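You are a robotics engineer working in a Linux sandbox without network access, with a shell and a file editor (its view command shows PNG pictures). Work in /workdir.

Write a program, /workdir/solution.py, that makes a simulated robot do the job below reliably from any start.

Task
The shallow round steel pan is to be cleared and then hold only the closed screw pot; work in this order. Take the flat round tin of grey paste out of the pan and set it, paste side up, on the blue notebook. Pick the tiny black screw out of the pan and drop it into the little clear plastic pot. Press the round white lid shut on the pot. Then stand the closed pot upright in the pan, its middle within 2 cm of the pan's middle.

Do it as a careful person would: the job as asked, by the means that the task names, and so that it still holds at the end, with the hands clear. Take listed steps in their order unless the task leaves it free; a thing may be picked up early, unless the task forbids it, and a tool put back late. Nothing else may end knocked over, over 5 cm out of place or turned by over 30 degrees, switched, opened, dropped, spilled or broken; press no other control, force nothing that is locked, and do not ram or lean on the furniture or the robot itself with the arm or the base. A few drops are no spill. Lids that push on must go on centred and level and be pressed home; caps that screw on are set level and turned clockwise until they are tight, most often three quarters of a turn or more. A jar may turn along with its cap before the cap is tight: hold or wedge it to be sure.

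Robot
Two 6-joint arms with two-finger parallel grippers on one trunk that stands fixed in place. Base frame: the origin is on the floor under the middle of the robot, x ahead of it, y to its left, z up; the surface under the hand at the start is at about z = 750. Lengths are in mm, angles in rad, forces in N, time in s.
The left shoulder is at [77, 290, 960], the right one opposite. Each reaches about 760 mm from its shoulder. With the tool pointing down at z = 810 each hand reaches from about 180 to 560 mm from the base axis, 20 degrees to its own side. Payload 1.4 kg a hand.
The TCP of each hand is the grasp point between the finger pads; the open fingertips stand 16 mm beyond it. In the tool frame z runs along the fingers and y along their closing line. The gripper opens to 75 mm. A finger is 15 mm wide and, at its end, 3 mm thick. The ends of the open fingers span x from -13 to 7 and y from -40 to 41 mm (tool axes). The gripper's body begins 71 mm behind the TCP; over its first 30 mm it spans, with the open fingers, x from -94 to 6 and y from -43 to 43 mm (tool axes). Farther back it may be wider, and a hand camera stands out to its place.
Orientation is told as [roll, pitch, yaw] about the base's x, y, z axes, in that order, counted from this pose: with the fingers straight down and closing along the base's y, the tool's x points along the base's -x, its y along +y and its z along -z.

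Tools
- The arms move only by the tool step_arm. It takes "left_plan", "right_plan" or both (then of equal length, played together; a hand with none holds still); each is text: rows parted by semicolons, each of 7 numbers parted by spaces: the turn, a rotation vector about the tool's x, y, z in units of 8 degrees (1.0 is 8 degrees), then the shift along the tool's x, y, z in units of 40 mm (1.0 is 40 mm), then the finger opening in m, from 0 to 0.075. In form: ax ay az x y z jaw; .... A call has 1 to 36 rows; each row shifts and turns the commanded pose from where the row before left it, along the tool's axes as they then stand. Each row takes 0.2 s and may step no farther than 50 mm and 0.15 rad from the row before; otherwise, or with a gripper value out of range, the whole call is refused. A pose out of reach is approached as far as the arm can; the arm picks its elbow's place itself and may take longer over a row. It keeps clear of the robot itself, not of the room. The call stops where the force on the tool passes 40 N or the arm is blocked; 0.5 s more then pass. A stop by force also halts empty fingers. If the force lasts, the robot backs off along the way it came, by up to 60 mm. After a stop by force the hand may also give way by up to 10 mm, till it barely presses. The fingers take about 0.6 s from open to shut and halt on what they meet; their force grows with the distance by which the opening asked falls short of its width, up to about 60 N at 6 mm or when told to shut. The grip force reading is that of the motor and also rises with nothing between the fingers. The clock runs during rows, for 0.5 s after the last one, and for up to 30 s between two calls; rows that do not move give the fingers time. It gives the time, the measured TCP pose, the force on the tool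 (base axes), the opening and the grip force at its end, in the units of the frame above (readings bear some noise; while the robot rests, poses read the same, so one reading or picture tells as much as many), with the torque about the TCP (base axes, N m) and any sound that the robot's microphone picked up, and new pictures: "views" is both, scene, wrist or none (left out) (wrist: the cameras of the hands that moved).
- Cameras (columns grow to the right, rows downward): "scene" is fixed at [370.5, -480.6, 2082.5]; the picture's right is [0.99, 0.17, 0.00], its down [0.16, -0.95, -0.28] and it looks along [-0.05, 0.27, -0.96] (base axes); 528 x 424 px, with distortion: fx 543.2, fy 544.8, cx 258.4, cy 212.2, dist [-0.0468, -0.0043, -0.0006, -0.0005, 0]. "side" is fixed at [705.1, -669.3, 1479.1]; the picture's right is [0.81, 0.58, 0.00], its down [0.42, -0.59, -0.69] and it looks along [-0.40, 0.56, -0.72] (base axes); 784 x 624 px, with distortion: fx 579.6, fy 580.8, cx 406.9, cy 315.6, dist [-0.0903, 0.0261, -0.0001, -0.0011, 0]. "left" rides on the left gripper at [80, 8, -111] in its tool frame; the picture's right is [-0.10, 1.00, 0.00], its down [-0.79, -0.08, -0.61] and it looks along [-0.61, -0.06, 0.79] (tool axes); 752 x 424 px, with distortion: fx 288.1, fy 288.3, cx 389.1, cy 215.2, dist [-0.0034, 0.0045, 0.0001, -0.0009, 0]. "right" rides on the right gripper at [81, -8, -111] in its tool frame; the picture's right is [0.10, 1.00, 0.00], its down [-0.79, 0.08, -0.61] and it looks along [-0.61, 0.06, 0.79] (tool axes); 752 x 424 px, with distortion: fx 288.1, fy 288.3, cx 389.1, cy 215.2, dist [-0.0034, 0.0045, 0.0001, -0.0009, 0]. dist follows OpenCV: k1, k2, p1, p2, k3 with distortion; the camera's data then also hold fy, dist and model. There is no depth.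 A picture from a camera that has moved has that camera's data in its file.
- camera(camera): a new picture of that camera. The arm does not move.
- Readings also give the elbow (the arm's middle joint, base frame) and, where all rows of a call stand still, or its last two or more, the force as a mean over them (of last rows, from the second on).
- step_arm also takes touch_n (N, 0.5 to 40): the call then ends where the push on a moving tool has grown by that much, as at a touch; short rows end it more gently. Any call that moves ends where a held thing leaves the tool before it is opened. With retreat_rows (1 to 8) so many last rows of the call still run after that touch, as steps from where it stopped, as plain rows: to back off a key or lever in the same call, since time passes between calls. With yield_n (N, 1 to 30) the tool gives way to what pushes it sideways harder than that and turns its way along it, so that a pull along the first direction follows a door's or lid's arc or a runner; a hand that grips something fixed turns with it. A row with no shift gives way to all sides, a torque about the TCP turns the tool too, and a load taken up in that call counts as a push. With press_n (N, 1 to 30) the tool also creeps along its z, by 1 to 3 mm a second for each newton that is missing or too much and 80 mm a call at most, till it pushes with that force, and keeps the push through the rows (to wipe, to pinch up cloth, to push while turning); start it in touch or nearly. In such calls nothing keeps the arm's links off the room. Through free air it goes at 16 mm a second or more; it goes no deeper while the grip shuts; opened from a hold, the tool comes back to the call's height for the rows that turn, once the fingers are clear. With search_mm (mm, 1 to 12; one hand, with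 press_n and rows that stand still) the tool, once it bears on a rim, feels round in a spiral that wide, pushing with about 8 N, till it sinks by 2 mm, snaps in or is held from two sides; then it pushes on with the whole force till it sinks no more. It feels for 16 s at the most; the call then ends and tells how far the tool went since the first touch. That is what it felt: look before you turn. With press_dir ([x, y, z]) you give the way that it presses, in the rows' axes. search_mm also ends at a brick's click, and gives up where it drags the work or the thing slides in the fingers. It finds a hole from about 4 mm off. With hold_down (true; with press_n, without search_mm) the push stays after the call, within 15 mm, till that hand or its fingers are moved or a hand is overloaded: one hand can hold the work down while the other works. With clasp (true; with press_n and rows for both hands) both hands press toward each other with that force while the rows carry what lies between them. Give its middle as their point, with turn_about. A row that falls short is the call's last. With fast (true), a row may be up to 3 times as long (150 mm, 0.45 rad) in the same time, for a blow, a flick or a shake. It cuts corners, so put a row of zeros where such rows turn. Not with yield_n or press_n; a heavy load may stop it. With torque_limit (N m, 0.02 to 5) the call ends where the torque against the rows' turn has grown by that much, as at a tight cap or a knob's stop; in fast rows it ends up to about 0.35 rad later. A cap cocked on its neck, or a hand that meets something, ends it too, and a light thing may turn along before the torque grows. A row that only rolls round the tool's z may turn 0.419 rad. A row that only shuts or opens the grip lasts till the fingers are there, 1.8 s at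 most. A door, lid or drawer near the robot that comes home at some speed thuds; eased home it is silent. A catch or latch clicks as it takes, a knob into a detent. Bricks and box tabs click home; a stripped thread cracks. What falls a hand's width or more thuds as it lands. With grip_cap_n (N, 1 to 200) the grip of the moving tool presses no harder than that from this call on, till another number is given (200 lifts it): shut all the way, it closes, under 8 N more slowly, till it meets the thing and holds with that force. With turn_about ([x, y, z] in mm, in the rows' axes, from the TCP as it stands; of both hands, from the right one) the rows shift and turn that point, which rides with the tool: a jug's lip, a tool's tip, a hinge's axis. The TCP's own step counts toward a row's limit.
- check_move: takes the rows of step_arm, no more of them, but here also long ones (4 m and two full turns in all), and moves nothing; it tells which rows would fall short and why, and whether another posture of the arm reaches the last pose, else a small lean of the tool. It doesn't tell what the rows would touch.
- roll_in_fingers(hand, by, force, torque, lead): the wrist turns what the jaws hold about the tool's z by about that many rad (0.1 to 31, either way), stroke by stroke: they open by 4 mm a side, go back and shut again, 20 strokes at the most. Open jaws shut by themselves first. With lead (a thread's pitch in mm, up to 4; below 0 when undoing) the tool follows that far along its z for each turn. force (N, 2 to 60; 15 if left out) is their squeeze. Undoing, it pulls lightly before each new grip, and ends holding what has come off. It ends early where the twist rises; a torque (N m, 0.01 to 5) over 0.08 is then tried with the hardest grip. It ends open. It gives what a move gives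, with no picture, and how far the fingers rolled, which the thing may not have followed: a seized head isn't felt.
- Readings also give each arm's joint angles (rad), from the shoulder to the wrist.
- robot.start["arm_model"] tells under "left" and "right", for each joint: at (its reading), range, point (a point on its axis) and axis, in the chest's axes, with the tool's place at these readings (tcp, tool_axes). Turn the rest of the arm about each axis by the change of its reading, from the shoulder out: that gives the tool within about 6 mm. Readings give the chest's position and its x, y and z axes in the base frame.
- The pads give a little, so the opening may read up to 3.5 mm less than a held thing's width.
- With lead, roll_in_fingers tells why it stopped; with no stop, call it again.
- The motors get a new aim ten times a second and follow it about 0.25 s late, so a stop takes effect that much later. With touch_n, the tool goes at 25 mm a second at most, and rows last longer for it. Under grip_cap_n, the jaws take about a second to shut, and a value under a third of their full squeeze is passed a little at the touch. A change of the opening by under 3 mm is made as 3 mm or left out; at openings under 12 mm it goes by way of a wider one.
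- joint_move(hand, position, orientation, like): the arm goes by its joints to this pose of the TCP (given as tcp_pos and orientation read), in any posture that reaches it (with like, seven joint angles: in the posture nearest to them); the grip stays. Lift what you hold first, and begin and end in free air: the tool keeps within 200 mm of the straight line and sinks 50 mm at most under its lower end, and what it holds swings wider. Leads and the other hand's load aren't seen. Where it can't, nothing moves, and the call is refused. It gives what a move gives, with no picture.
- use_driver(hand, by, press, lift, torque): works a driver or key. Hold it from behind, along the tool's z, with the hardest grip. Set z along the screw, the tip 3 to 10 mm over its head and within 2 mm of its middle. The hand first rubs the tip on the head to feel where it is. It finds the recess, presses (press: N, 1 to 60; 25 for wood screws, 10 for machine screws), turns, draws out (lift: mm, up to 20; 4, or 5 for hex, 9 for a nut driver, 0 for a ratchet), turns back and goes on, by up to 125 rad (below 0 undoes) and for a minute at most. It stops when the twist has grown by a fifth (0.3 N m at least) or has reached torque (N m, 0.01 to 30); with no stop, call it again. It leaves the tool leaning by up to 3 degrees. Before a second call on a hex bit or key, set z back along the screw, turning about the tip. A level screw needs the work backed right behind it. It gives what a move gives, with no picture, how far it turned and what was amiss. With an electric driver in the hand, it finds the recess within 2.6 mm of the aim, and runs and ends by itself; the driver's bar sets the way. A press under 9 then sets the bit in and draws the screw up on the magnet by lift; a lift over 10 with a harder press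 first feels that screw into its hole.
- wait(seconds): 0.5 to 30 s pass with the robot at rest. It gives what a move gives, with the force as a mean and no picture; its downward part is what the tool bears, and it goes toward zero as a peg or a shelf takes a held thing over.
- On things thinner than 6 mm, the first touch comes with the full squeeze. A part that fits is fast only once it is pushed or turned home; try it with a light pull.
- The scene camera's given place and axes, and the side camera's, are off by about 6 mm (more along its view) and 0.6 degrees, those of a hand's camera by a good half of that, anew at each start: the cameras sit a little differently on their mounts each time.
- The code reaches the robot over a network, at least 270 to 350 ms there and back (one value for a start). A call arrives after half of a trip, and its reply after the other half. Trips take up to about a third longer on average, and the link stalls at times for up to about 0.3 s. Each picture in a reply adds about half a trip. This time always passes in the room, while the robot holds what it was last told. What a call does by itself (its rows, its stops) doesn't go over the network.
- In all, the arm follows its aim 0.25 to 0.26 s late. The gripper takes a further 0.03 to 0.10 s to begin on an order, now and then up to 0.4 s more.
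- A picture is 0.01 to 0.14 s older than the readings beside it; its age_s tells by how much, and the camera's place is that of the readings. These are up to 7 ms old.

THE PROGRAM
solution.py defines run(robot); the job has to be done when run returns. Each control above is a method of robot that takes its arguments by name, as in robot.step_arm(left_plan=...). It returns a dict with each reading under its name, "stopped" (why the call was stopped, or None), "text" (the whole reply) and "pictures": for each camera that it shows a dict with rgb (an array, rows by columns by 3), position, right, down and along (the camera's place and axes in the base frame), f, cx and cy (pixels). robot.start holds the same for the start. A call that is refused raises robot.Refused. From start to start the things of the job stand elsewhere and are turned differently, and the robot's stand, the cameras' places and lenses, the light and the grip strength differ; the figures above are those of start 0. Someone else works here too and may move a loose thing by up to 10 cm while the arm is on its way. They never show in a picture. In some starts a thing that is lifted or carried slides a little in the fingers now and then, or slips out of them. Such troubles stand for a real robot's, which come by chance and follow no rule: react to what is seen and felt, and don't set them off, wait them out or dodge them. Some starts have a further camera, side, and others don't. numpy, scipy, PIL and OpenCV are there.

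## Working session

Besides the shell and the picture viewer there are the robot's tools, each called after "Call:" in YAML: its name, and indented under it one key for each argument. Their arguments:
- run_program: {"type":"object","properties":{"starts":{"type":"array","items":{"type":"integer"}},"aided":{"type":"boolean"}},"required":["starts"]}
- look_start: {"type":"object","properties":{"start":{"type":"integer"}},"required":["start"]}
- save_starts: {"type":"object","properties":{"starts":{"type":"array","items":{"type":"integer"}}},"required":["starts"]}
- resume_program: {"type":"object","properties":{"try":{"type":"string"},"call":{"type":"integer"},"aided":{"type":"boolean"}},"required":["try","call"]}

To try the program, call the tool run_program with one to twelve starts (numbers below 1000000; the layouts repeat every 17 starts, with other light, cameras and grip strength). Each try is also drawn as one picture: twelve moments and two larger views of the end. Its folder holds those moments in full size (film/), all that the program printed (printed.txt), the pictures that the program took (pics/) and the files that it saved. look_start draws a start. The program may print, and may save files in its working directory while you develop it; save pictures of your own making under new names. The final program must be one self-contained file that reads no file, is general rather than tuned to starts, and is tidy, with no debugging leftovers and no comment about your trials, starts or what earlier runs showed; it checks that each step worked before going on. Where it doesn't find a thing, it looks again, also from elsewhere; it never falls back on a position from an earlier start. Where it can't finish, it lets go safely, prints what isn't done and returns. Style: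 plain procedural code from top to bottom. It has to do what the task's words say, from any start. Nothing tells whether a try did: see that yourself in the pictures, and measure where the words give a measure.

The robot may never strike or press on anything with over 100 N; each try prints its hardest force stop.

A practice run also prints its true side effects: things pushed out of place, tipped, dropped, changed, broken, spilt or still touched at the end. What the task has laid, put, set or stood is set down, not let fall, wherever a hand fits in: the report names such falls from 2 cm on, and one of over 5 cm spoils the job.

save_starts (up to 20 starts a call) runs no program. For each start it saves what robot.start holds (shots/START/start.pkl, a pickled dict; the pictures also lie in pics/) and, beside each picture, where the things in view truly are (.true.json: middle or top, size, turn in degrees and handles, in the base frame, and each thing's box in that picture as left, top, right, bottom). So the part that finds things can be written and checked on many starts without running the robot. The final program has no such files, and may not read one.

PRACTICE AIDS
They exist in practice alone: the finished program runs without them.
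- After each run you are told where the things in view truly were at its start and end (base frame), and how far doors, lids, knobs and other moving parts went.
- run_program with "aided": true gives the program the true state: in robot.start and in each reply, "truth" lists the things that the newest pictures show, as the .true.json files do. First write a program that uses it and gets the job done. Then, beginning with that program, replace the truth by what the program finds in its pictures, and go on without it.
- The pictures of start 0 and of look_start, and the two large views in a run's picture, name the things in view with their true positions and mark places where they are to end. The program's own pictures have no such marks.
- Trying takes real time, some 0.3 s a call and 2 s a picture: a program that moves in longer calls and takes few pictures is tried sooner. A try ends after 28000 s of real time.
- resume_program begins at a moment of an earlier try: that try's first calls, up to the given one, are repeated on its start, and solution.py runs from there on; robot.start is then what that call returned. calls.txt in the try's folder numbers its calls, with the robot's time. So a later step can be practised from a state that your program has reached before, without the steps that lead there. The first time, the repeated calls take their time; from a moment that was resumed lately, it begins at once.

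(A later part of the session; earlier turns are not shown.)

View /workdir/v/a44.png

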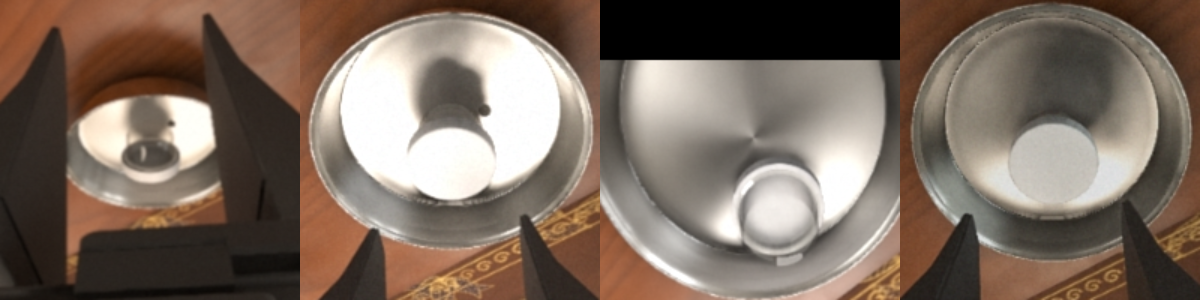

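```bash
cd /workdir && cat mk.sh && wc -l src/*.py && cat src/c_job.py
```

```text
#!/bin/bash
cd /workdir/src; cat "$@" > ../solution.py; python3 -m py_compile ../solution.py
  449 src/a_core.py
  162 src/b_see.py
  526 src/c_job.py
   39 src/faults.py
   79 src/harness.py
    3 src/onlylid.py
   10 src/resume.py
    3 src/skip.py
   46 src/x_collect.py
  424 src/x_coretest.py
   36 src/x_creep.py
   29 src/x_drop.py
  126 src/x_first.py
   65 src/x_head.py
   51 src/x_lid.py
   28 src/x_search.py
 2076 total


def overhead(robot):
    return new_view(robot.camera(camera="scene")["pictures"]["scene"])


def apart(one, other):
    return norm(np.subtract(one[:2], other[:2]))


def depth_inside(outline, xy):
    return cv2.pointPolygonTest(outline, (float(xy[0]), float(xy[1])), True)


def ground(table, xy):
    """Height of what a thing stands on at this place."""
    if apart(xy, table["pan"]) < 50:
        return PAN_FLOOR
    return NOTEBOOK_TOP if depth_inside(table["cover"], xy) > 0 else TABLE


def candidate(table, view, thing, near, spread, foot):
    middle, size, score = find_circle(view, thing, near[:2], spread, foot, map_scale(table))
    if thing is LID and apart(middle, table["pot"]) < 25:
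        score -= 0.28  # the open pot looks much like its lid
    return point(middle, foot), size, score


def see_near(table, view, thing, spread=12):
    """Look for a thing close to its last place, and note where it is."""
    name = thing["name"]
    place, size, score = candidate(table, view, thing, table[name], spread, table[name][2])
    found = score > thing["sure"] and abs(size - 1) < 0.06
    if found:
        table[name] = place
    if found and thing is PAN and score > 0.7 and is_near(view):
        table["scales"].append(size * map_scale(table))
    return found


def see(table, view, thing, spread=130):
    """Look for a thing near its last place, then all around on whatever it may stand; its contents go with it."""
    if thing is TIN and not is_near(view):
        return False  # its thin rim does not show from afar
    if spread == 130 and see_near(table, view, thing):
        return True
    near, best = table[thing["name"]], thing["sure"] + 0.05
    areas = [(near, spread, TABLE)]
    if thing is not PAN:
        areas += [(table["pan"], 30, PAN_FLOOR), (near, spread, NOTEBOOK_TOP)]
    if thing is LID:
        areas += [(table["pot"], 8, table["pot"][2] + POT_SEAT)]
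    for centre, reach, foot in areas:
        place, size, score = candidate(table, view, thing, centre, reach, foot)
        score -= 3 * max(abs(size - 1) - 0.03, 0)
        if score > best and (thing is PAN or reach == 8 or ground(table, place) == foot):
            table[thing["name"]], best = place, score
    for content in ("tin", "screw") if thing in (PAN, POT) else ():
        if apart(table[content], near) < thing["radius"]:
            table[content] = table[content] + table[thing["name"]] - near
    return best > thing["sure"] + 0.05


def see_notebook(table, view):
    """Note the notebook's outline and a place well inside it; what still holds good is kept."""
    outline, places, room = notebook_room(view)
    if room.max() < 35:
        return False
    if "cover" not in table or min(depth_inside(table["cover"], corner) for corner in outline) < -15:
        table["cover"] = outline
    if depth_inside(outline, table["notebook"]) < 32:
        table["notebook"] = point(places[room > room.max() - 3].mean(0), NOTEBOOK_TOP)
    return True


# ---------------------------------------------------------------- choosing how to reach

def bearing(arm, xy):
    out = xy[:2] - arm["points"][0][:2]
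    return np.degrees(np.arctan2(out[1], out[0]))


def lean_for(arm, xy, heading=None):
    """The least forward lean that reaches a place; a well bent elbow is worth some lean."""
    for lean in range(3, 35, 3):
        rot = attitude(bearing(arm, xy) if heading is None else heading, lean)
        tries = [inverse(arm, *to_read(arm, point(xy, z) - tip_offset(rot), rot), arm["at"], 0.06) for z in (755, 815)]
        if all(miss < 0.1 and q[2] > 1.0 - lean / 60 for q, miss in tries):
            return lean
    return 36


def facing(arm, xy):
    """The hand's attitude over a place: it leans as it must, and keeps a held round thing level if it can."""
    load = arm["load"]
    level = load["lean"] if load and load["thing"] is not SCREW else 0
    need = lean_for(arm, xy)
    return attitude(bearing(arm, xy), level if level and need < level + 6 else need)


def room_for_fingers(table, place, rot, jaw):
    """How far the open fingers stay from the pan's wall, from its rim and from the other things."""
    others = [table[name] for name in ("tin", "pot", "lid") if apart(table[name], place) > 10]
    rooms = []
    for up, wall in ((0, 46), (TABLE + PAN["height"] - place[2], PAN["radius"] - 2)):
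        section = np.array([(8, 2.5 + 0.16 * up, -up), (8, 0, -up), (-0.45 * up, 2, -up), (-6 - 0.9 * up, 0, -up)])
        section += [0, jaw / 2, 0]
        ends = (place + np.vstack([section, section * [1, -1, 1]]) @ rot.T)[:, :2]
        out = np.linalg.norm(ends - table["pan"][:2], axis=1)
        rooms.append(wall - out.max() if apart(place, table["pan"]) < 50 else out.min() - PAN["radius"] - 3)
        rooms += [np.linalg.norm(ends - other[:2], axis=1).min() - 23 for other in others if up == 0]
    return min(rooms)


def stance(table, arm, place, least_lean=0):
    """The attitude for picking up at a place: room for the fingers first, then an easy reach."""
    options = []
    for swerve in (0, 15, -15, 30, -30, 50, -50, 70, -70):
        heading = bearing(arm, place) + swerve
        lean = max(lean_for(arm, place, heading), least_lean)
        room = room_for_fingers(table, place, attitude(heading, lean), arm["jaw"])
        options.append((0.2 * lean + 0.05 * abs(swerve) - min(room, 3), heading, lean))
        if room >= 3 and swerve == 0:
            break
    return attitude(*min(options)[1:])


# ---------------------------------------------------------------- skills of one hand

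def rise(robot, arm, z):
    for _ in range(3):
        low = tips(arm)[2]
        if low < z - 4:
            move(robot, arm, point(tips(arm), z), pose(arm)[1], 6.0 if low < CARRY_HEIGHT else 20.0)


def park(robot, arm):
    if not arm["parked"]:
        rise(robot, arm, TABLE + 100)
        move(robot, arm, [270, SIDE[arm["hand"]] * 430, 955], attitude(0, 0), 35.0)
        arm["parked"] = True


def sweep(robot, table, arm):
    """Hand pictures of the table on the arm's own side, from one place after another."""
    side = SIDE[arm["hand"]]
    arm["parked"], arm["jaw"] = False, 75.0
    for x, y, z, lean in ((420, 160, 905, -8), (330, 150, 885, -12), (450, 300, 880, 0), (440, 40, 880, 5)):
        move(robot, arm, [x, side * y, z], attitude(-side * 15, lean))
        yield look(robot, table, arm)


def make_ready(robot, table, arm):
    """Map the table in front of a hand, and measure where its fingers sit under its camera."""
    mounts = []
    for view in sweep(robot, table, arm):
        mount, score = find_fingers(view, arm)
        if score > 0.4:
            mounts.append(mount)
        if len(mounts) >= 2 and view["placed"]:
            arm["mount"], arm["ready"] = np.median(mounts, 0), True
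            return
    raise Trouble("the %s hand's camera does not find its bearings" % arm["hand"])


def choose_arm(robot, table, arms, *places):
    """The arm that reaches all the places more easily; the other one gets out of the way."""
    arm, other = sorted(arms, key=lambda arm: max(lean_for(arm, xy) for xy in places) + 9 * arm["parked"])
    park(robot, other)
    if not arm["ready"]:
        make_ready(robot, table, arm)
    arm["parked"] = False
    return arm


def travel_height(arm):
    """Height of the fingertips on the way: what they hold just clears the pan."""
    return tips_for(arm, CARRY_HEIGHT * UP)[2] if arm["load"] else LOOK_HEIGHT


def check_load(arm):
    thing = arm["load"] and arm["load"]["thing"]
    if thing and not max(thing["width"] - 6, 0.15) < arm["gap"] < thing["width"] + 3:
        raise Trouble("the %s is not in the fingers" % thing["name"])


def look_past_load(robot, table, arm):
    """A hand picture in which the load is marked as hiding the table; a slide of it is noted."""
    check_load(arm)
    view, load = look(robot, table, arm), arm["load"]
    if load and load["thing"] in (LID, SHUT_POT):
        slide, score = find_slide(view, load["thing"], load_foot(arm))
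        if score > 0.35 and abs(slide) > 1.5:
            load["offset"], load["slide"] = load["offset"] + pose(arm)[1].T @ (slide * UP), load["slide"] + slide
    if load:
        rim = load_foot(arm) + np.c_[AROUND, np.zeros(len(AROUND))] * (load["thing"]["width"] / 2 + 1)
        hide(view, np.vstack([rim, rim + UP * load["thing"]["height"]]))
    return view


def visit(robot, table, arm, xy, rot, z=None):
    """Go over a place and look from there."""
    if apart(xy, tips(arm)) > 15:
        rise(robot, arm, travel_height(arm))
    move_exactly(robot, arm, point(xy, z or travel_height(arm)), rot, 14.0 if arm["load"] else 25.0)
    return look_past_load(robot, table, arm)


def lookouts(robot, table, arm, name):
    """Hand pictures of a thing's last place and its surroundings, each from somewhere else."""
    for ahead, aside in ((0, 0), (30, 0), (15, 70), (15, -70), (-70, 80), (-70, -80), (-130, 0), (90, 0)):
        spot = table[name] + swing(arm, table[name]) @ [ahead, aside, 0]
        if spot[0] > 220 and lean_for(arm, spot) <= 33:
            yield visit(robot, table, arm, spot, facing(arm, spot))


def further_views(robot, table, arm, name, first):
    """As many pictures as it takes to find a thing: the first one, then in turn from above and from around it."""
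    yield first
    yield overhead(robot)
    for view in lookouts(robot, table, arm, name):
        yield view
        yield overhead(robot)


def come_over(robot, table, arm, name, sees, plan=facing):
    """Hover over a thing; follow it if it has been moved. Returns the hand's attitude there."""
    for _ in range(5):
        beyond = swing(arm, table[name])[:, 0] * 15 * bool(arm["load"])
        first = visit(robot, table, arm, table[name] + beyond, plan(arm, table[name]))
        for view in further_views(robot, table, arm, name, first):
            if name != "pan":
                see(table, view, PAN)
            if sees(view):
                break
        else:
            raise Trouble("the %s is not to be seen" % name)
        if view is first and view["placed"] and apart(table[name] + beyond, tips(arm)) < 18:
            return plan(arm, table[name])
    raise Trouble("the hand does not get over the " + name)


def come_over_thing(robot, table, arm, thing, plan=facing):
    return come_over(robot, table, arm, thing["name"], lambda view: see(table, view, thing), plan)


def settle(robot, table, arm, aim, rot, within, within_height=2.5):
    """Inch the fingertips to aim() till a picture shows them there."""
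    inch(robot, arm, aim(), rot)
    for attempt in range(10):
        view = look_past_load(robot, table, arm)
        miss, patience = aim() - tips(arm), 1 + 0.15 * attempt
        if abs(miss[2]) > within_height * patience or norm(miss[:2]) > 8:
            inch(robot, arm, aim(), rot)
        elif norm(miss[:2]) > within * patience:
            nudge(robot, arm, miss)
        else:
            return view
    raise Trouble("the hand does not come to rest where it should")


def touch_down(robot, table, arm, tip, rot, within, slack, give=0.0):
    """Lower the fingertips lightly to within slack of the height of tip, or within give if they bear there."""
    beyond = 1.5
    for _ in range(6):
        before = tips(arm)[2]
        inch(robot, arm, tip - beyond * UP, rot)
        look_past_load(robot, table, arm)
        if apart(tips(arm), tip) > within:
            inch(robot, arm, point(tip, tips(arm)[2] + 2), rot)
        elif tips(arm)[2] - tip[2] < (max(slack, give) if before - tips(arm)[2] < 0.7 else slack):
            return
        else:
            beyond += 1.5
    raise Trouble("the hand does not get down where it should")


def close_on(robot, table, arm, thing):
    """Grip a thing between the fingers, lift it, and note how it sits: the jaws centre it between them."""
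    place = table[thing["name"]]
    arm["load"] = {"thing": thing, "from": place, "offset": np.zeros(3), "slide": 0.0, "lean": lean_of(pose(arm)[1])}
    grip(robot, arm, 0.0, grip_cap_n=thing["squeeze"])
    check_load(arm)
    look(robot, table, arm)
    arm["load"]["offset"] = pose(arm)[1].T @ (tips(arm) - place) * [1, 0, 1]
    rise(robot, arm, travel_height(arm))
    check_load(arm)


def load_foot(arm):
    return tips(arm) - pose(arm)[1] @ arm["load"]["offset"]


def tips_for(arm, foot):
    """Where the fingertips are when the held thing has its foot at a place."""
    return foot + pose(arm)[1] @ arm["load"]["offset"]


def take(robot, table, arm, thing, least_lean):
    """Pick up a round thing by its sides, with the lean that the hand needs where it is to go."""
    name = thing["name"]
    arm["jaw"] = thing["width"] + 13
    for _ in range(3):
        rot = come_over_thing(robot, table, arm, thing, lambda arm, place: stance(table, arm, place, least_lean))
        top = table[name] + thing["height"] * UP
        if see_near(table, visit(robot, table, arm, top, rot, top[2] + 19), thing, 8):
            view = settle(robot, table, arm, lambda: point(table[name], top[2] + 5), rot, 1.5, 3.5)
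            if see_near(table, view, thing, 8):
                break
    else:
        raise Trouble("the %s does not stay in its place" % name)
    touch_down(robot, table, arm, table[name] + thing["pinch"] * UP, rot, 3.5, 1.5)
    close_on(robot, table, arm, thing)


def release(robot, arm):
    load, arm["load"] = arm["load"], None
    grip(robot, arm, load["thing"]["width"] + 12)
    inch(robot, arm, tips(arm) + 12 * UP, pose(arm)[1])
    rise(robot, arm, CARRY_HEIGHT + 10)


def set_down(robot, table, arm, place, rot):
    settle(robot, table, arm, lambda: tips_for(arm, place + 9 * UP), rot, 4.0, 4.5)
    touch_down(robot, table, arm, tips_for(arm, place - UP), rot, 9.0, 2.5, 9.0)
    table[arm["load"]["thing"]["name"]] = place
    release(robot, arm)


def free_hand(robot, table, arm):
    """After a mishap: put back what is still held, or note where it was lost, and lift the hand."""
    load = arm["load"]
    if load:
        try:
            check_load(arm)
            rot = facing(arm, load["from"])
            visit(robot, table, arm, load["from"], rot)
            set_down(robot, table, arm, load["from"], rot)
        except Trouble:
            if arm["load"]:
                table[load["thing"]["name"]] = point(tips(arm), ground(table, tips(arm)))
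                release(robot, arm)
    if not arm["parked"]:
        rise(robot, arm, LOOK_HEIGHT)


# ---------------------------------------------------------------- the four steps

def move_tin(robot, table, arms):
    arm = choose_arm(robot, table, arms, table["tin"], table["notebook"])
    take(robot, table, arm, TIN, lean_for(arm, table["notebook"]))
    rot = come_over(robot, table, arm, "notebook", lambda view: see_notebook(table, view))
    set_down(robot, table, arm, table["notebook"], rot)
    view = visit(robot, table, arm, table["tin"], rot)
    seen = see_notebook(table, view) and see_near(table, view, TIN)
    if not seen or depth_inside(table["cover"], table["tin"]) < 22:
        raise Trouble("the tin does not stand on the notebook")


def find_screw(robot, table, arm):
    """Look from several places till two views agree on the screw: in the pan, in the pot or beside them."""
    views = []
    for view in lookouts(robot, table, arm, "screw"):
        views.append(view)
        see(table, view, PAN)
        see(table, view, POT)
        areas = [(table["pan"], 43, PAN_FLOOR), (table["pot"], 12, table["pot"][2] + POT_FLOOR)]
        if len(views) > 3:
            areas.append((table["screw"], 80, TABLE))
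        for near, spread, foot in areas if len(views) > 1 else []:
            spot, strength = find_spot(views, near[:2], spread, foot)
            if strength > (0.3 if foot == TABLE else 0.14) and (spread == 12 or ground(table, spot) == foot):
                table["screw"] = point(spot, foot)
                return
    raise Trouble("the screw is not to be seen")


def pot_screw(robot, table, arms):
    arm = choose_arm(robot, table, arms, table["screw"], table["pot"])
    arm["jaw"] = 22.0
    find_screw(robot, table, arm)
    screw = table["screw"]
    if apart(screw, table["pot"]) < 13:
        return
    rot, pan = stance(table, arm, screw), table["pan"]
    cramped = min(-room_for_fingers(table, screw, rot, arm["jaw"]), 6.0)
    if cramped > 0 and screw[2] == PAN_FLOOR:  # by the wall, only the fingers' outer edge gets at it
        screw = screw + cramped * point(pan - screw, 0) / apart(pan, screw)
    for z in (LOOK_HEIGHT, PAN_FLOOR + 27):
        see(table, visit(robot, table, arm, screw, rot, z), PAN)
        if apart(table["pan"], pan) > 3:
            raise Trouble("the pan has been moved")
    settle(robot, table, arm, lambda: screw + 7 * UP, rot, 1.5, 3.5)
    touch_down(robot, table, arm, screw, rot, 2.5, 1.3)
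    close_on(robot, table, arm, SCREW)
    rot = come_over_thing(robot, table, arm, POT)
    if not see_near(table, settle(robot, table, arm, lambda: table["pot"] + (POT_MOUTH + 4) * UP, rot, 2.5), POT, 4):
        raise Trouble("the pot is no longer under the screw")
    table["screw"] = table["pot"]
    release(robot, arm)
    find_screw(robot, table, arm)
    if apart(table["screw"], table["pot"]) >= 13:
        raise Trouble("the screw fell beside the pot")


def press(robot, arm, force, **options):
    play(robot, arm, [arm["aim"]] * 10, press_n=force, press_dir=(arm["read"][1].T @ -UP).tolist(), **options)


def over_mouth(arm, pot):
    """Where the fingertips have to be for the shoulder's arc to take the held lid onto the pot's mouth."""
    arc = tip_jacobian(arm)[:3, 1]
    above = np.clip(load_foot(arm)[2] - pot[2] - POT_MOUTH, 2.0, 3.0)
    return tips_for(arm, pot + (POT_MOUTH - 0.5) * UP + arc / arc[2] * (above + 0.5))


def seat_lid(robot, table, arm):
    """Lower the held lid over the pot's mouth; if it keeps catching on the rim, feel round till it sinks."""
    for _ in range(3):
        rise(robot, arm, travel_height(arm))
        rot, pot = come_over_thing(robot, table, arm, POT), table["pot"]
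        if lean_of(rot) > arm["load"]["lean"] + 1:
            raise Trouble("the lid cannot be held level where the pot stands now")
        settle(robot, table, arm, lambda: tips_for(arm, pot + (POT_MOUTH + 9) * UP), rot, 3.0, 3.5)
        settle(robot, table, arm, lambda: over_mouth(arm, pot), rot, 0.5, 1.0)
        for _ in range(3):
            sink(robot, arm, load_foot(arm)[2] - pot[2] - POT_SEAT)
            look_past_load(robot, table, arm)
            if load_foot(arm)[2] - pot[2] < POT_SEAT + 1.5:
                return
    try:
        press(robot, arm, 12, search_mm=3)
    except Trouble:
        check_load(arm)
    look_past_load(robot, table, arm)
    miss, tipped = load_foot(arm) - pot, np.degrees(norm(turn_of(pose(arm)[1] @ rot.T))) > 10
    if not arm["snapped"] and (miss[2] > POT_SEAT + 1.8 or norm(miss[:2]) > 5 or tipped):
        raise Trouble("the lid does not sink over the pot's mouth")


def shut_pot(robot, table, arms):
    """Press the lid home while it is held, and try it by lifting: the pot has to come along."""
    arm = choose_arm(robot, table, arms, table["lid"], table["pot"], table["pan"])
    take(robot, table, arm, LID, max(lean_for(arm, table["pot"]), lean_for(arm, table["pan"]) - 9))
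    load, arm["snapped"] = arm["load"], False
    load["from"] = table["lid's place"]
    seat_lid(robot, table, arm)
    for force in (12, 18, 24, 30):
        if not arm["snapped"]:
            press(robot, arm, force)
    rise(robot, arm, travel_height(arm) + POT_SEAT)
    if see_near(table, look_past_load(robot, table, arm), POT) or not arm["snapped"]:
        raise Trouble("the lid does not hold on the pot")
    table["shut pot"] = table["pot"]
    load["thing"], load["from"] = SHUT_POT, table["pot"]
    load["offset"] = load["offset"] + pose(arm)[1].T @ ((POT_SEAT - 1) * UP)


def stand_pot(robot, table, arms):
    arm = next((arm for arm in arms if arm["load"]), None)
    if arm and arm["load"]["slide"] > 2.5:
        raise Trouble("the pot hangs by the very edge of its lid")
    if not arm:
        arm = choose_arm(robot, table, arms, table["shut pot"], table["pan"])
        take(robot, table, arm, SHUT_POT, lean_for(arm, table["pan"]))
    rot = come_over_thing(robot, table, arm, PAN)
    set_down(robot, table, arm, point(table["pan"], PAN_FLOOR), rot)
    views = lookouts(robot, table, arm, "pan")
    if not (any(see(table, view, PAN) and see_near(table, view, SHUT_POT) for view in views) and
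            apart(table["shut pot"], table["pan"]) < 14):
        raise Trouble("the pot does not stand in the middle of the pan")


def survey(robot, table, arms):
    """With the arms out of the way, find the things from above; look closer for those that do not show."""
    for arm in arms:
        park(robot, arm)
    scene = table["scene"] = overhead(robot)
    read_table(scene)
    add_to_map(table, scene)
    middle, views = (np.mean(MAP_X), np.mean(MAP_Y)), [scene]
    table.update({name: point(middle, TABLE) for name in ("notebook", "pan", "pot", "lid", "tin", "screw")})
    for thing in (None, PAN, POT, LID):
        while not any(see(table, view, thing, (210, 400)) if thing else see_notebook(table, view) for view in views):
            if len(views) > 1:
                raise Trouble("the %s is not to be seen" % (thing["name"] if thing else "notebook"))
            for arm in arms:
                views += sweep(robot, table, arm)
                park(robot, arm)
    table["tin"] = table["screw"] = point(table["pan"], PAN_FLOOR)
    table["lid's place"] = table["lid"]


def start_afresh(robot, table, arms):
    """After a mishap: empty the hands, draw them back and note from above what has been moved."""
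    for arm in arms:
        free_hand(robot, table, arm)
        park(robot, arm)
    scene = overhead(robot)
    see_notebook(table, scene)
    for thing in (PAN, POT):
        see(table, scene, thing)


def run(robot):
    arms, table = [new_arm(robot.start, hand) for hand in SIDE], {"scales": [1.0]}
    steps = [(survey, "finding the things"), (move_tin, "setting the tin on the notebook"),
             (pot_screw, "dropping the screw into the pot"), (shut_pot, "pressing the lid shut"),
             (stand_pot, "standing the pot in the pan")]
    failures = 0
    while steps and failures < 5:
        try:
            if failures and steps[0][0] is not survey:
                start_afresh(robot, table, arms)
            steps[0][0](robot, table, arms)
            steps, failures = steps[1:], 0
        except (Trouble, robot.Refused) as trouble:
            print("While %s: %s." % (steps[0][1], trouble))
            failures += 1
    for arm in arms:
        try:
            free_hand(robot, table, arm)
            park(robot, arm)
        except (Trouble, robot.Refused) as trouble:
            print("While drawing back: %s." % trouble)
    print("Not done: %s." % ", ".join(words for _, words in steps) if steps else "The job is done.")
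```

```bash
cd /workdir && cat src/b_see.py
```

```text
# ---------------------------------------------------------------- finding things

# A thing is known by one circle: its radius, its height over the foot and how it stands out.
PAN = dict(name="pan", radius=56.5, height=31.0, shade="grey", form="disc", step=0.15, sure=0.6)
TIN = dict(name="tin", radius=20.6, height=12.0, shade="light", form="rim", step=0.12, sure=0.58,
           width=42.0, squeeze=20, pinch=2.0)
POT = dict(name="pot", radius=16.1, height=15.3, shade="white", form="ring", step=0.12, sure=0.45)
LID = dict(name="lid", radius=18.5, height=7.2, shade="white", form="disc", step=0.3, sure=0.55,
           width=37.0, squeeze=25, pinch=0.5)
SHUT_POT = dict(LID, name="shut pot", height=23.7, pinch=11.0)
SCREW = dict(name="screw", height=4.0, width=5.0, squeeze=20)
PAN_FLOOR, NOTEBOOK_TOP = TABLE + 10, TABLE + 13
POT_FLOOR, POT_SEAT, POT_MOUTH = 3.0, 17.5, 21.0  # over the pot's foot; a loose lid rests at the seat
CARRY_HEIGHT, LOOK_HEIGHT = TABLE + 41, TABLE + 70
AROUND = np.array([[np.cos(a), np.sin(a)] for a in np.arange(40) * np.pi / 20])


def shade(view, kind):
    """A picture in which things stand out for being "light", "grey", both ("white"), or light or brown ("warm")."""
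    red, green, blue = cv2.split(view["rgb"].astype(np.float32))
    if kind == "light":
        return np.log(red + green + blue + 60)
    if kind == "warm":
        return shade(view, "light") - shade(view, "grey")
    if kind == "grey":
        return np.log((blue + 15) / (red + 15))
    return (blue - 0.45 * red) / float(np.median(red[view["free"] > 0]))


def is_near(view):
    return view["centre"][2] < TABLE + 250


def from_above(view, image, xs, ys, z):
    """A picture as it falls on a level plane, and where the camera sees that plane."""
    pixels = project(view, level_grid(xs, ys, z))
    return sample(image, pixels), sample(view["free"].astype(np.float32), pixels) > 0.99


def contrast(thing, core, inner, on, outer):
    if thing["form"] == "disc":
        return inner - outer
    if thing["form"] == "plain":
        return np.abs(inner - outer) - 2 * np.abs(inner - core)
    if thing["form"] == "rim":
        return on - (inner + np.minimum(on, outer)) / 2
    return on - np.maximum(inner, outer)


def find_circle(view, thing, near, spread, foot, scale):
    """Middle of a thing's circle within spread (x, y) of near, its relative size, and how much of it shows."""
    if foot == PAN_FLOOR and thing["form"] == "disc" and is_near(view):
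        thing = dict(thing, shade="light", form="plain", step=0.04)  # steel may be lighter or darker than the lid
    z, radius = TABLE + (foot + thing["height"] - TABLE) * scale, thing["radius"] * scale
    image = blur(shade(view, thing["shade"]), 0.6)
    edge, band = int(radius) + 6, np.clip(1.5 * (view["centre"][2] - z) / view["lens"][0, 0], 2.5, 4.0)
    xs, ys = (np.arange(-int(s) - edge, int(s) + edge + 1) + n for n, s in zip(near, np.broadcast_to(spread, 2)))
    flat, seen = from_above(view, image, xs, ys, z)
    flat[~seen] = np.nan
    votes = count = 0
    for way in AROUND:
        steps = [np.rint(way * (radius + d)).astype(int) + edge for d in (-2.5 * band, -band, 0, band)]
        parts = [flat[i:i + len(xs) - 2 * edge, j:j + len(ys) - 2 * edge] for i, j in steps]
        vote = np.tanh(contrast(thing, *parts) / thing["step"])
        votes, count = votes + np.nan_to_num(vote), count + np.isfinite(vote)
    score = votes / np.maximum(count, 0.7 * len(AROUND))
    i, j = np.unravel_index(score.argmax(), score.shape)
    middle, fitted = fit_circle(view, image, thing, np.array([xs[i + edge], ys[j + edge]]), radius, z)
    return middle, fitted / radius, float(score[i, j])


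def fit_circle(view, image, thing, middle, radius, z):
    """Middle and radius of a circle to a fraction of a pixel."""
    for reach in (3.0, 1.5):
        along = np.arange(-reach - 2, reach + 2.01, 0.1)
        spots = middle + AROUND[:, None] * (radius + along)[None, :, None]
        pixels = project(view, np.dstack([spots, np.full(spots.shape[:2], z)]))
        cut = cv2.GaussianBlur(sample(image, pixels), (0, 0), 3, sigmaY=0.01)
        if thing["form"] == "disc":
            size = cut[:, 14:-26] - cut[:, 26:-14]
        elif thing["form"] == "plain":
            size = np.abs(cut[:, 14:-26] - cut[:, 26:-14])
        else:
            size = cut[:, 20:-20] - (cut[:, :-40] + cut[:, 40:]) / 2
        peak = size.argmax(1)
        weight = np.tanh(np.maximum(size.max(1), 0) / thing["step"]) * (peak > 0) * (peak < size.shape[1] - 1)
        weight *= sample(view["free"].astype(np.float32), pixels).min(1) > 0.99
        model, change = np.c_[AROUND, np.ones(len(AROUND))], np.zeros(3)
        for scale in (2.0, 1.0, 0.5, 0.3, 0.3):
            trust = weight / (1 + ((along[20 + peak] - model @ change) / scale) ** 2)
            change = np.linalg.solve(model.T * trust @ model + 0.05 * np.eye(3), model.T * trust @ along[20 + peak])
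        middle, radius = middle + change[:2], radius + change[2]
    return middle, radius


def find_slide(view, thing, foot):
    """How much lower than foot a held round thing hangs, by the far edge of its top, and how surely."""
    away = (foot - view["centre"])[:2]
    ways = np.c_[AROUND, np.zeros(len(AROUND))][AROUND @ away > 0.6 * norm(away)]
    slides, image = np.arange(-3, 7.1, 0.25), blur(shade(view, "grey"), 0.6)
    tops = foot + (thing["height"] - slides)[:, None, None] * UP
    inner, outer = (sample(image, project(view, tops + ways * (thing["radius"] + d))) for d in (-1.2, 1.2))
    score = np.tanh((inner - outer) / 0.4).mean(1)
    weight = np.maximum(score - 0.7 * score.max(), 1e-9)
    return float(slides @ weight / weight.sum()), float(score.max())


def dark_spots(view, xs, ys, z):
    """How much blacker than all around it each place of a level plane is, for spots of a screw's size."""
    flat, seen = from_above(view, shade(view, "warm"), xs, ys, z)
    rim = np.where(seen, blur(flat, 1.5), np.nan)
    sides = np.array([np.roll(rim, np.rint(way * 8.5).astype(int), (0, 1)) for way in AROUND[::2]])
    return np.nan_to_num(np.sort(sides, 0)[2] - blur(flat, 2.4)) * seen * (np.isnan(sides).sum(0) < 7)


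def find_spot(views, near, spread, foot):
    """The best dark spot within spread of near that two views agree on, and its strength."""
    xs, ys = (np.arange(-spread - 6, spread + 6.1, 0.5) + n for n in near)
    marks = [cv2.dilate(dark_spots(view, xs, ys, foot + 3), np.ones((3, 3))) for view in views]
    score = blur(np.sort(marks, 0)[-2], 1.0)
    inside = np.hypot(*np.meshgrid(xs - near[0], ys - near[1], indexing="ij")) < spread
    i, j = np.unravel_index(np.where(inside, score, -9).argmax(), score.shape)
    part = np.maximum(score[i - 5:i + 6, j - 5:j + 6] - score[i, j] / 3, 0) + 1e-9
    return np.array([xs[i - 5:i + 6] @ part.sum(1), ys[j - 5:j + 6] @ part.sum(0)]) / part.sum(), float(score[i, j])


def notebook_room(view):
    """Outline of the notebook's visible part, the map's places and how far each lies inside it."""
    xs, ys = np.arange(MAP_X[0] - 60, MAP_X[1], 2.0), np.arange(*MAP_Y, 2.0)
    flat, seen = from_above(view, view["rgb"].astype(np.float32), xs, ys, NOTEBOOK_TOP)
    red, green, blue = cv2.split(blur(flat, 0.8))
    cover = seen & (blue > 1.3 * red + 5) & (blue > 1.2 * green) & (blue - green > 1.1 * (green - red))
    cover = cv2.morphologyEx(cover.astype(np.uint8), cv2.MORPH_OPEN, np.ones((7, 7)))
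    patches = cv2.findContours(cover, cv2.RETR_EXTERNAL, cv2.CHAIN_APPROX_SIMPLE)[0]
    hull = cv2.convexHull(max(patches, key=cv2.contourArea))[:, 0] if patches else np.zeros((3, 2), np.int32)
    inside = cv2.fillConvexPoly(np.zeros_like(cover), hull, 1)
    room = 2 * cv2.distanceTransform(np.pad(inside, 1), cv2.DIST_L2, 5)[1:-1, 1:-1]
    outline = np.c_[xs[hull[:, 1]], ys[hull[:, 0]]].astype(np.float32)
    return outline, level_grid(xs, ys, 0)[..., :2].reshape(-1, 2), room.ravel()


def find_fingers(view, arm):
    """Where the open fingers truly sit under the hand's camera, from the outlines of their ends."""
    corners = np.array([(-29.7, 0.5, -11.4), (-5.7, -0.2, 16.2), (6.3, -0.2, 14.6), (6.3, 2.3, 14.6), (7.7, 5.5, -9.4)])
    spots, ways = [], []
    for side in (1, -1):
        shape = (corners + [0, arm["gap"] / 2, 0]) * [1, side, 1]
        for start, end, count in zip(shape, shape[1:], (8, 4, 3, 10)):
            spots += [start + (end - start) * (k + 1) / (count + 1) for k in range(count)]
            ways += [side * (end - start) / norm(end - start)] * count
    view = dict(view, centre=arm["camera"][0], axes=arm["camera"][1])
    along = project(view, np.add(spots, ways)) - project(view, spots)
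    out = (along[:, ::-1] * [1, -1] / np.linalg.norm(along, axis=1)[:, None]).astype(np.float32)
    image, mount = blur(view["rgb"].max(2).astype(np.float32), 0.7), np.zeros(3)
    for step, count in ((1.0, 10), (0.2, 7)):
        trials = mount + step * np.mgrid[(slice(-count, count + 1),) * 3].reshape(3, -1).T
        pixels = project(view, spots + trials[:, None])
        score = np.tanh((sample(image, pixels + out) - sample(image, pixels - out)) / 60).mean(1)
        mount = trials[score.argmax()]
    return mount, float(score.max())
```

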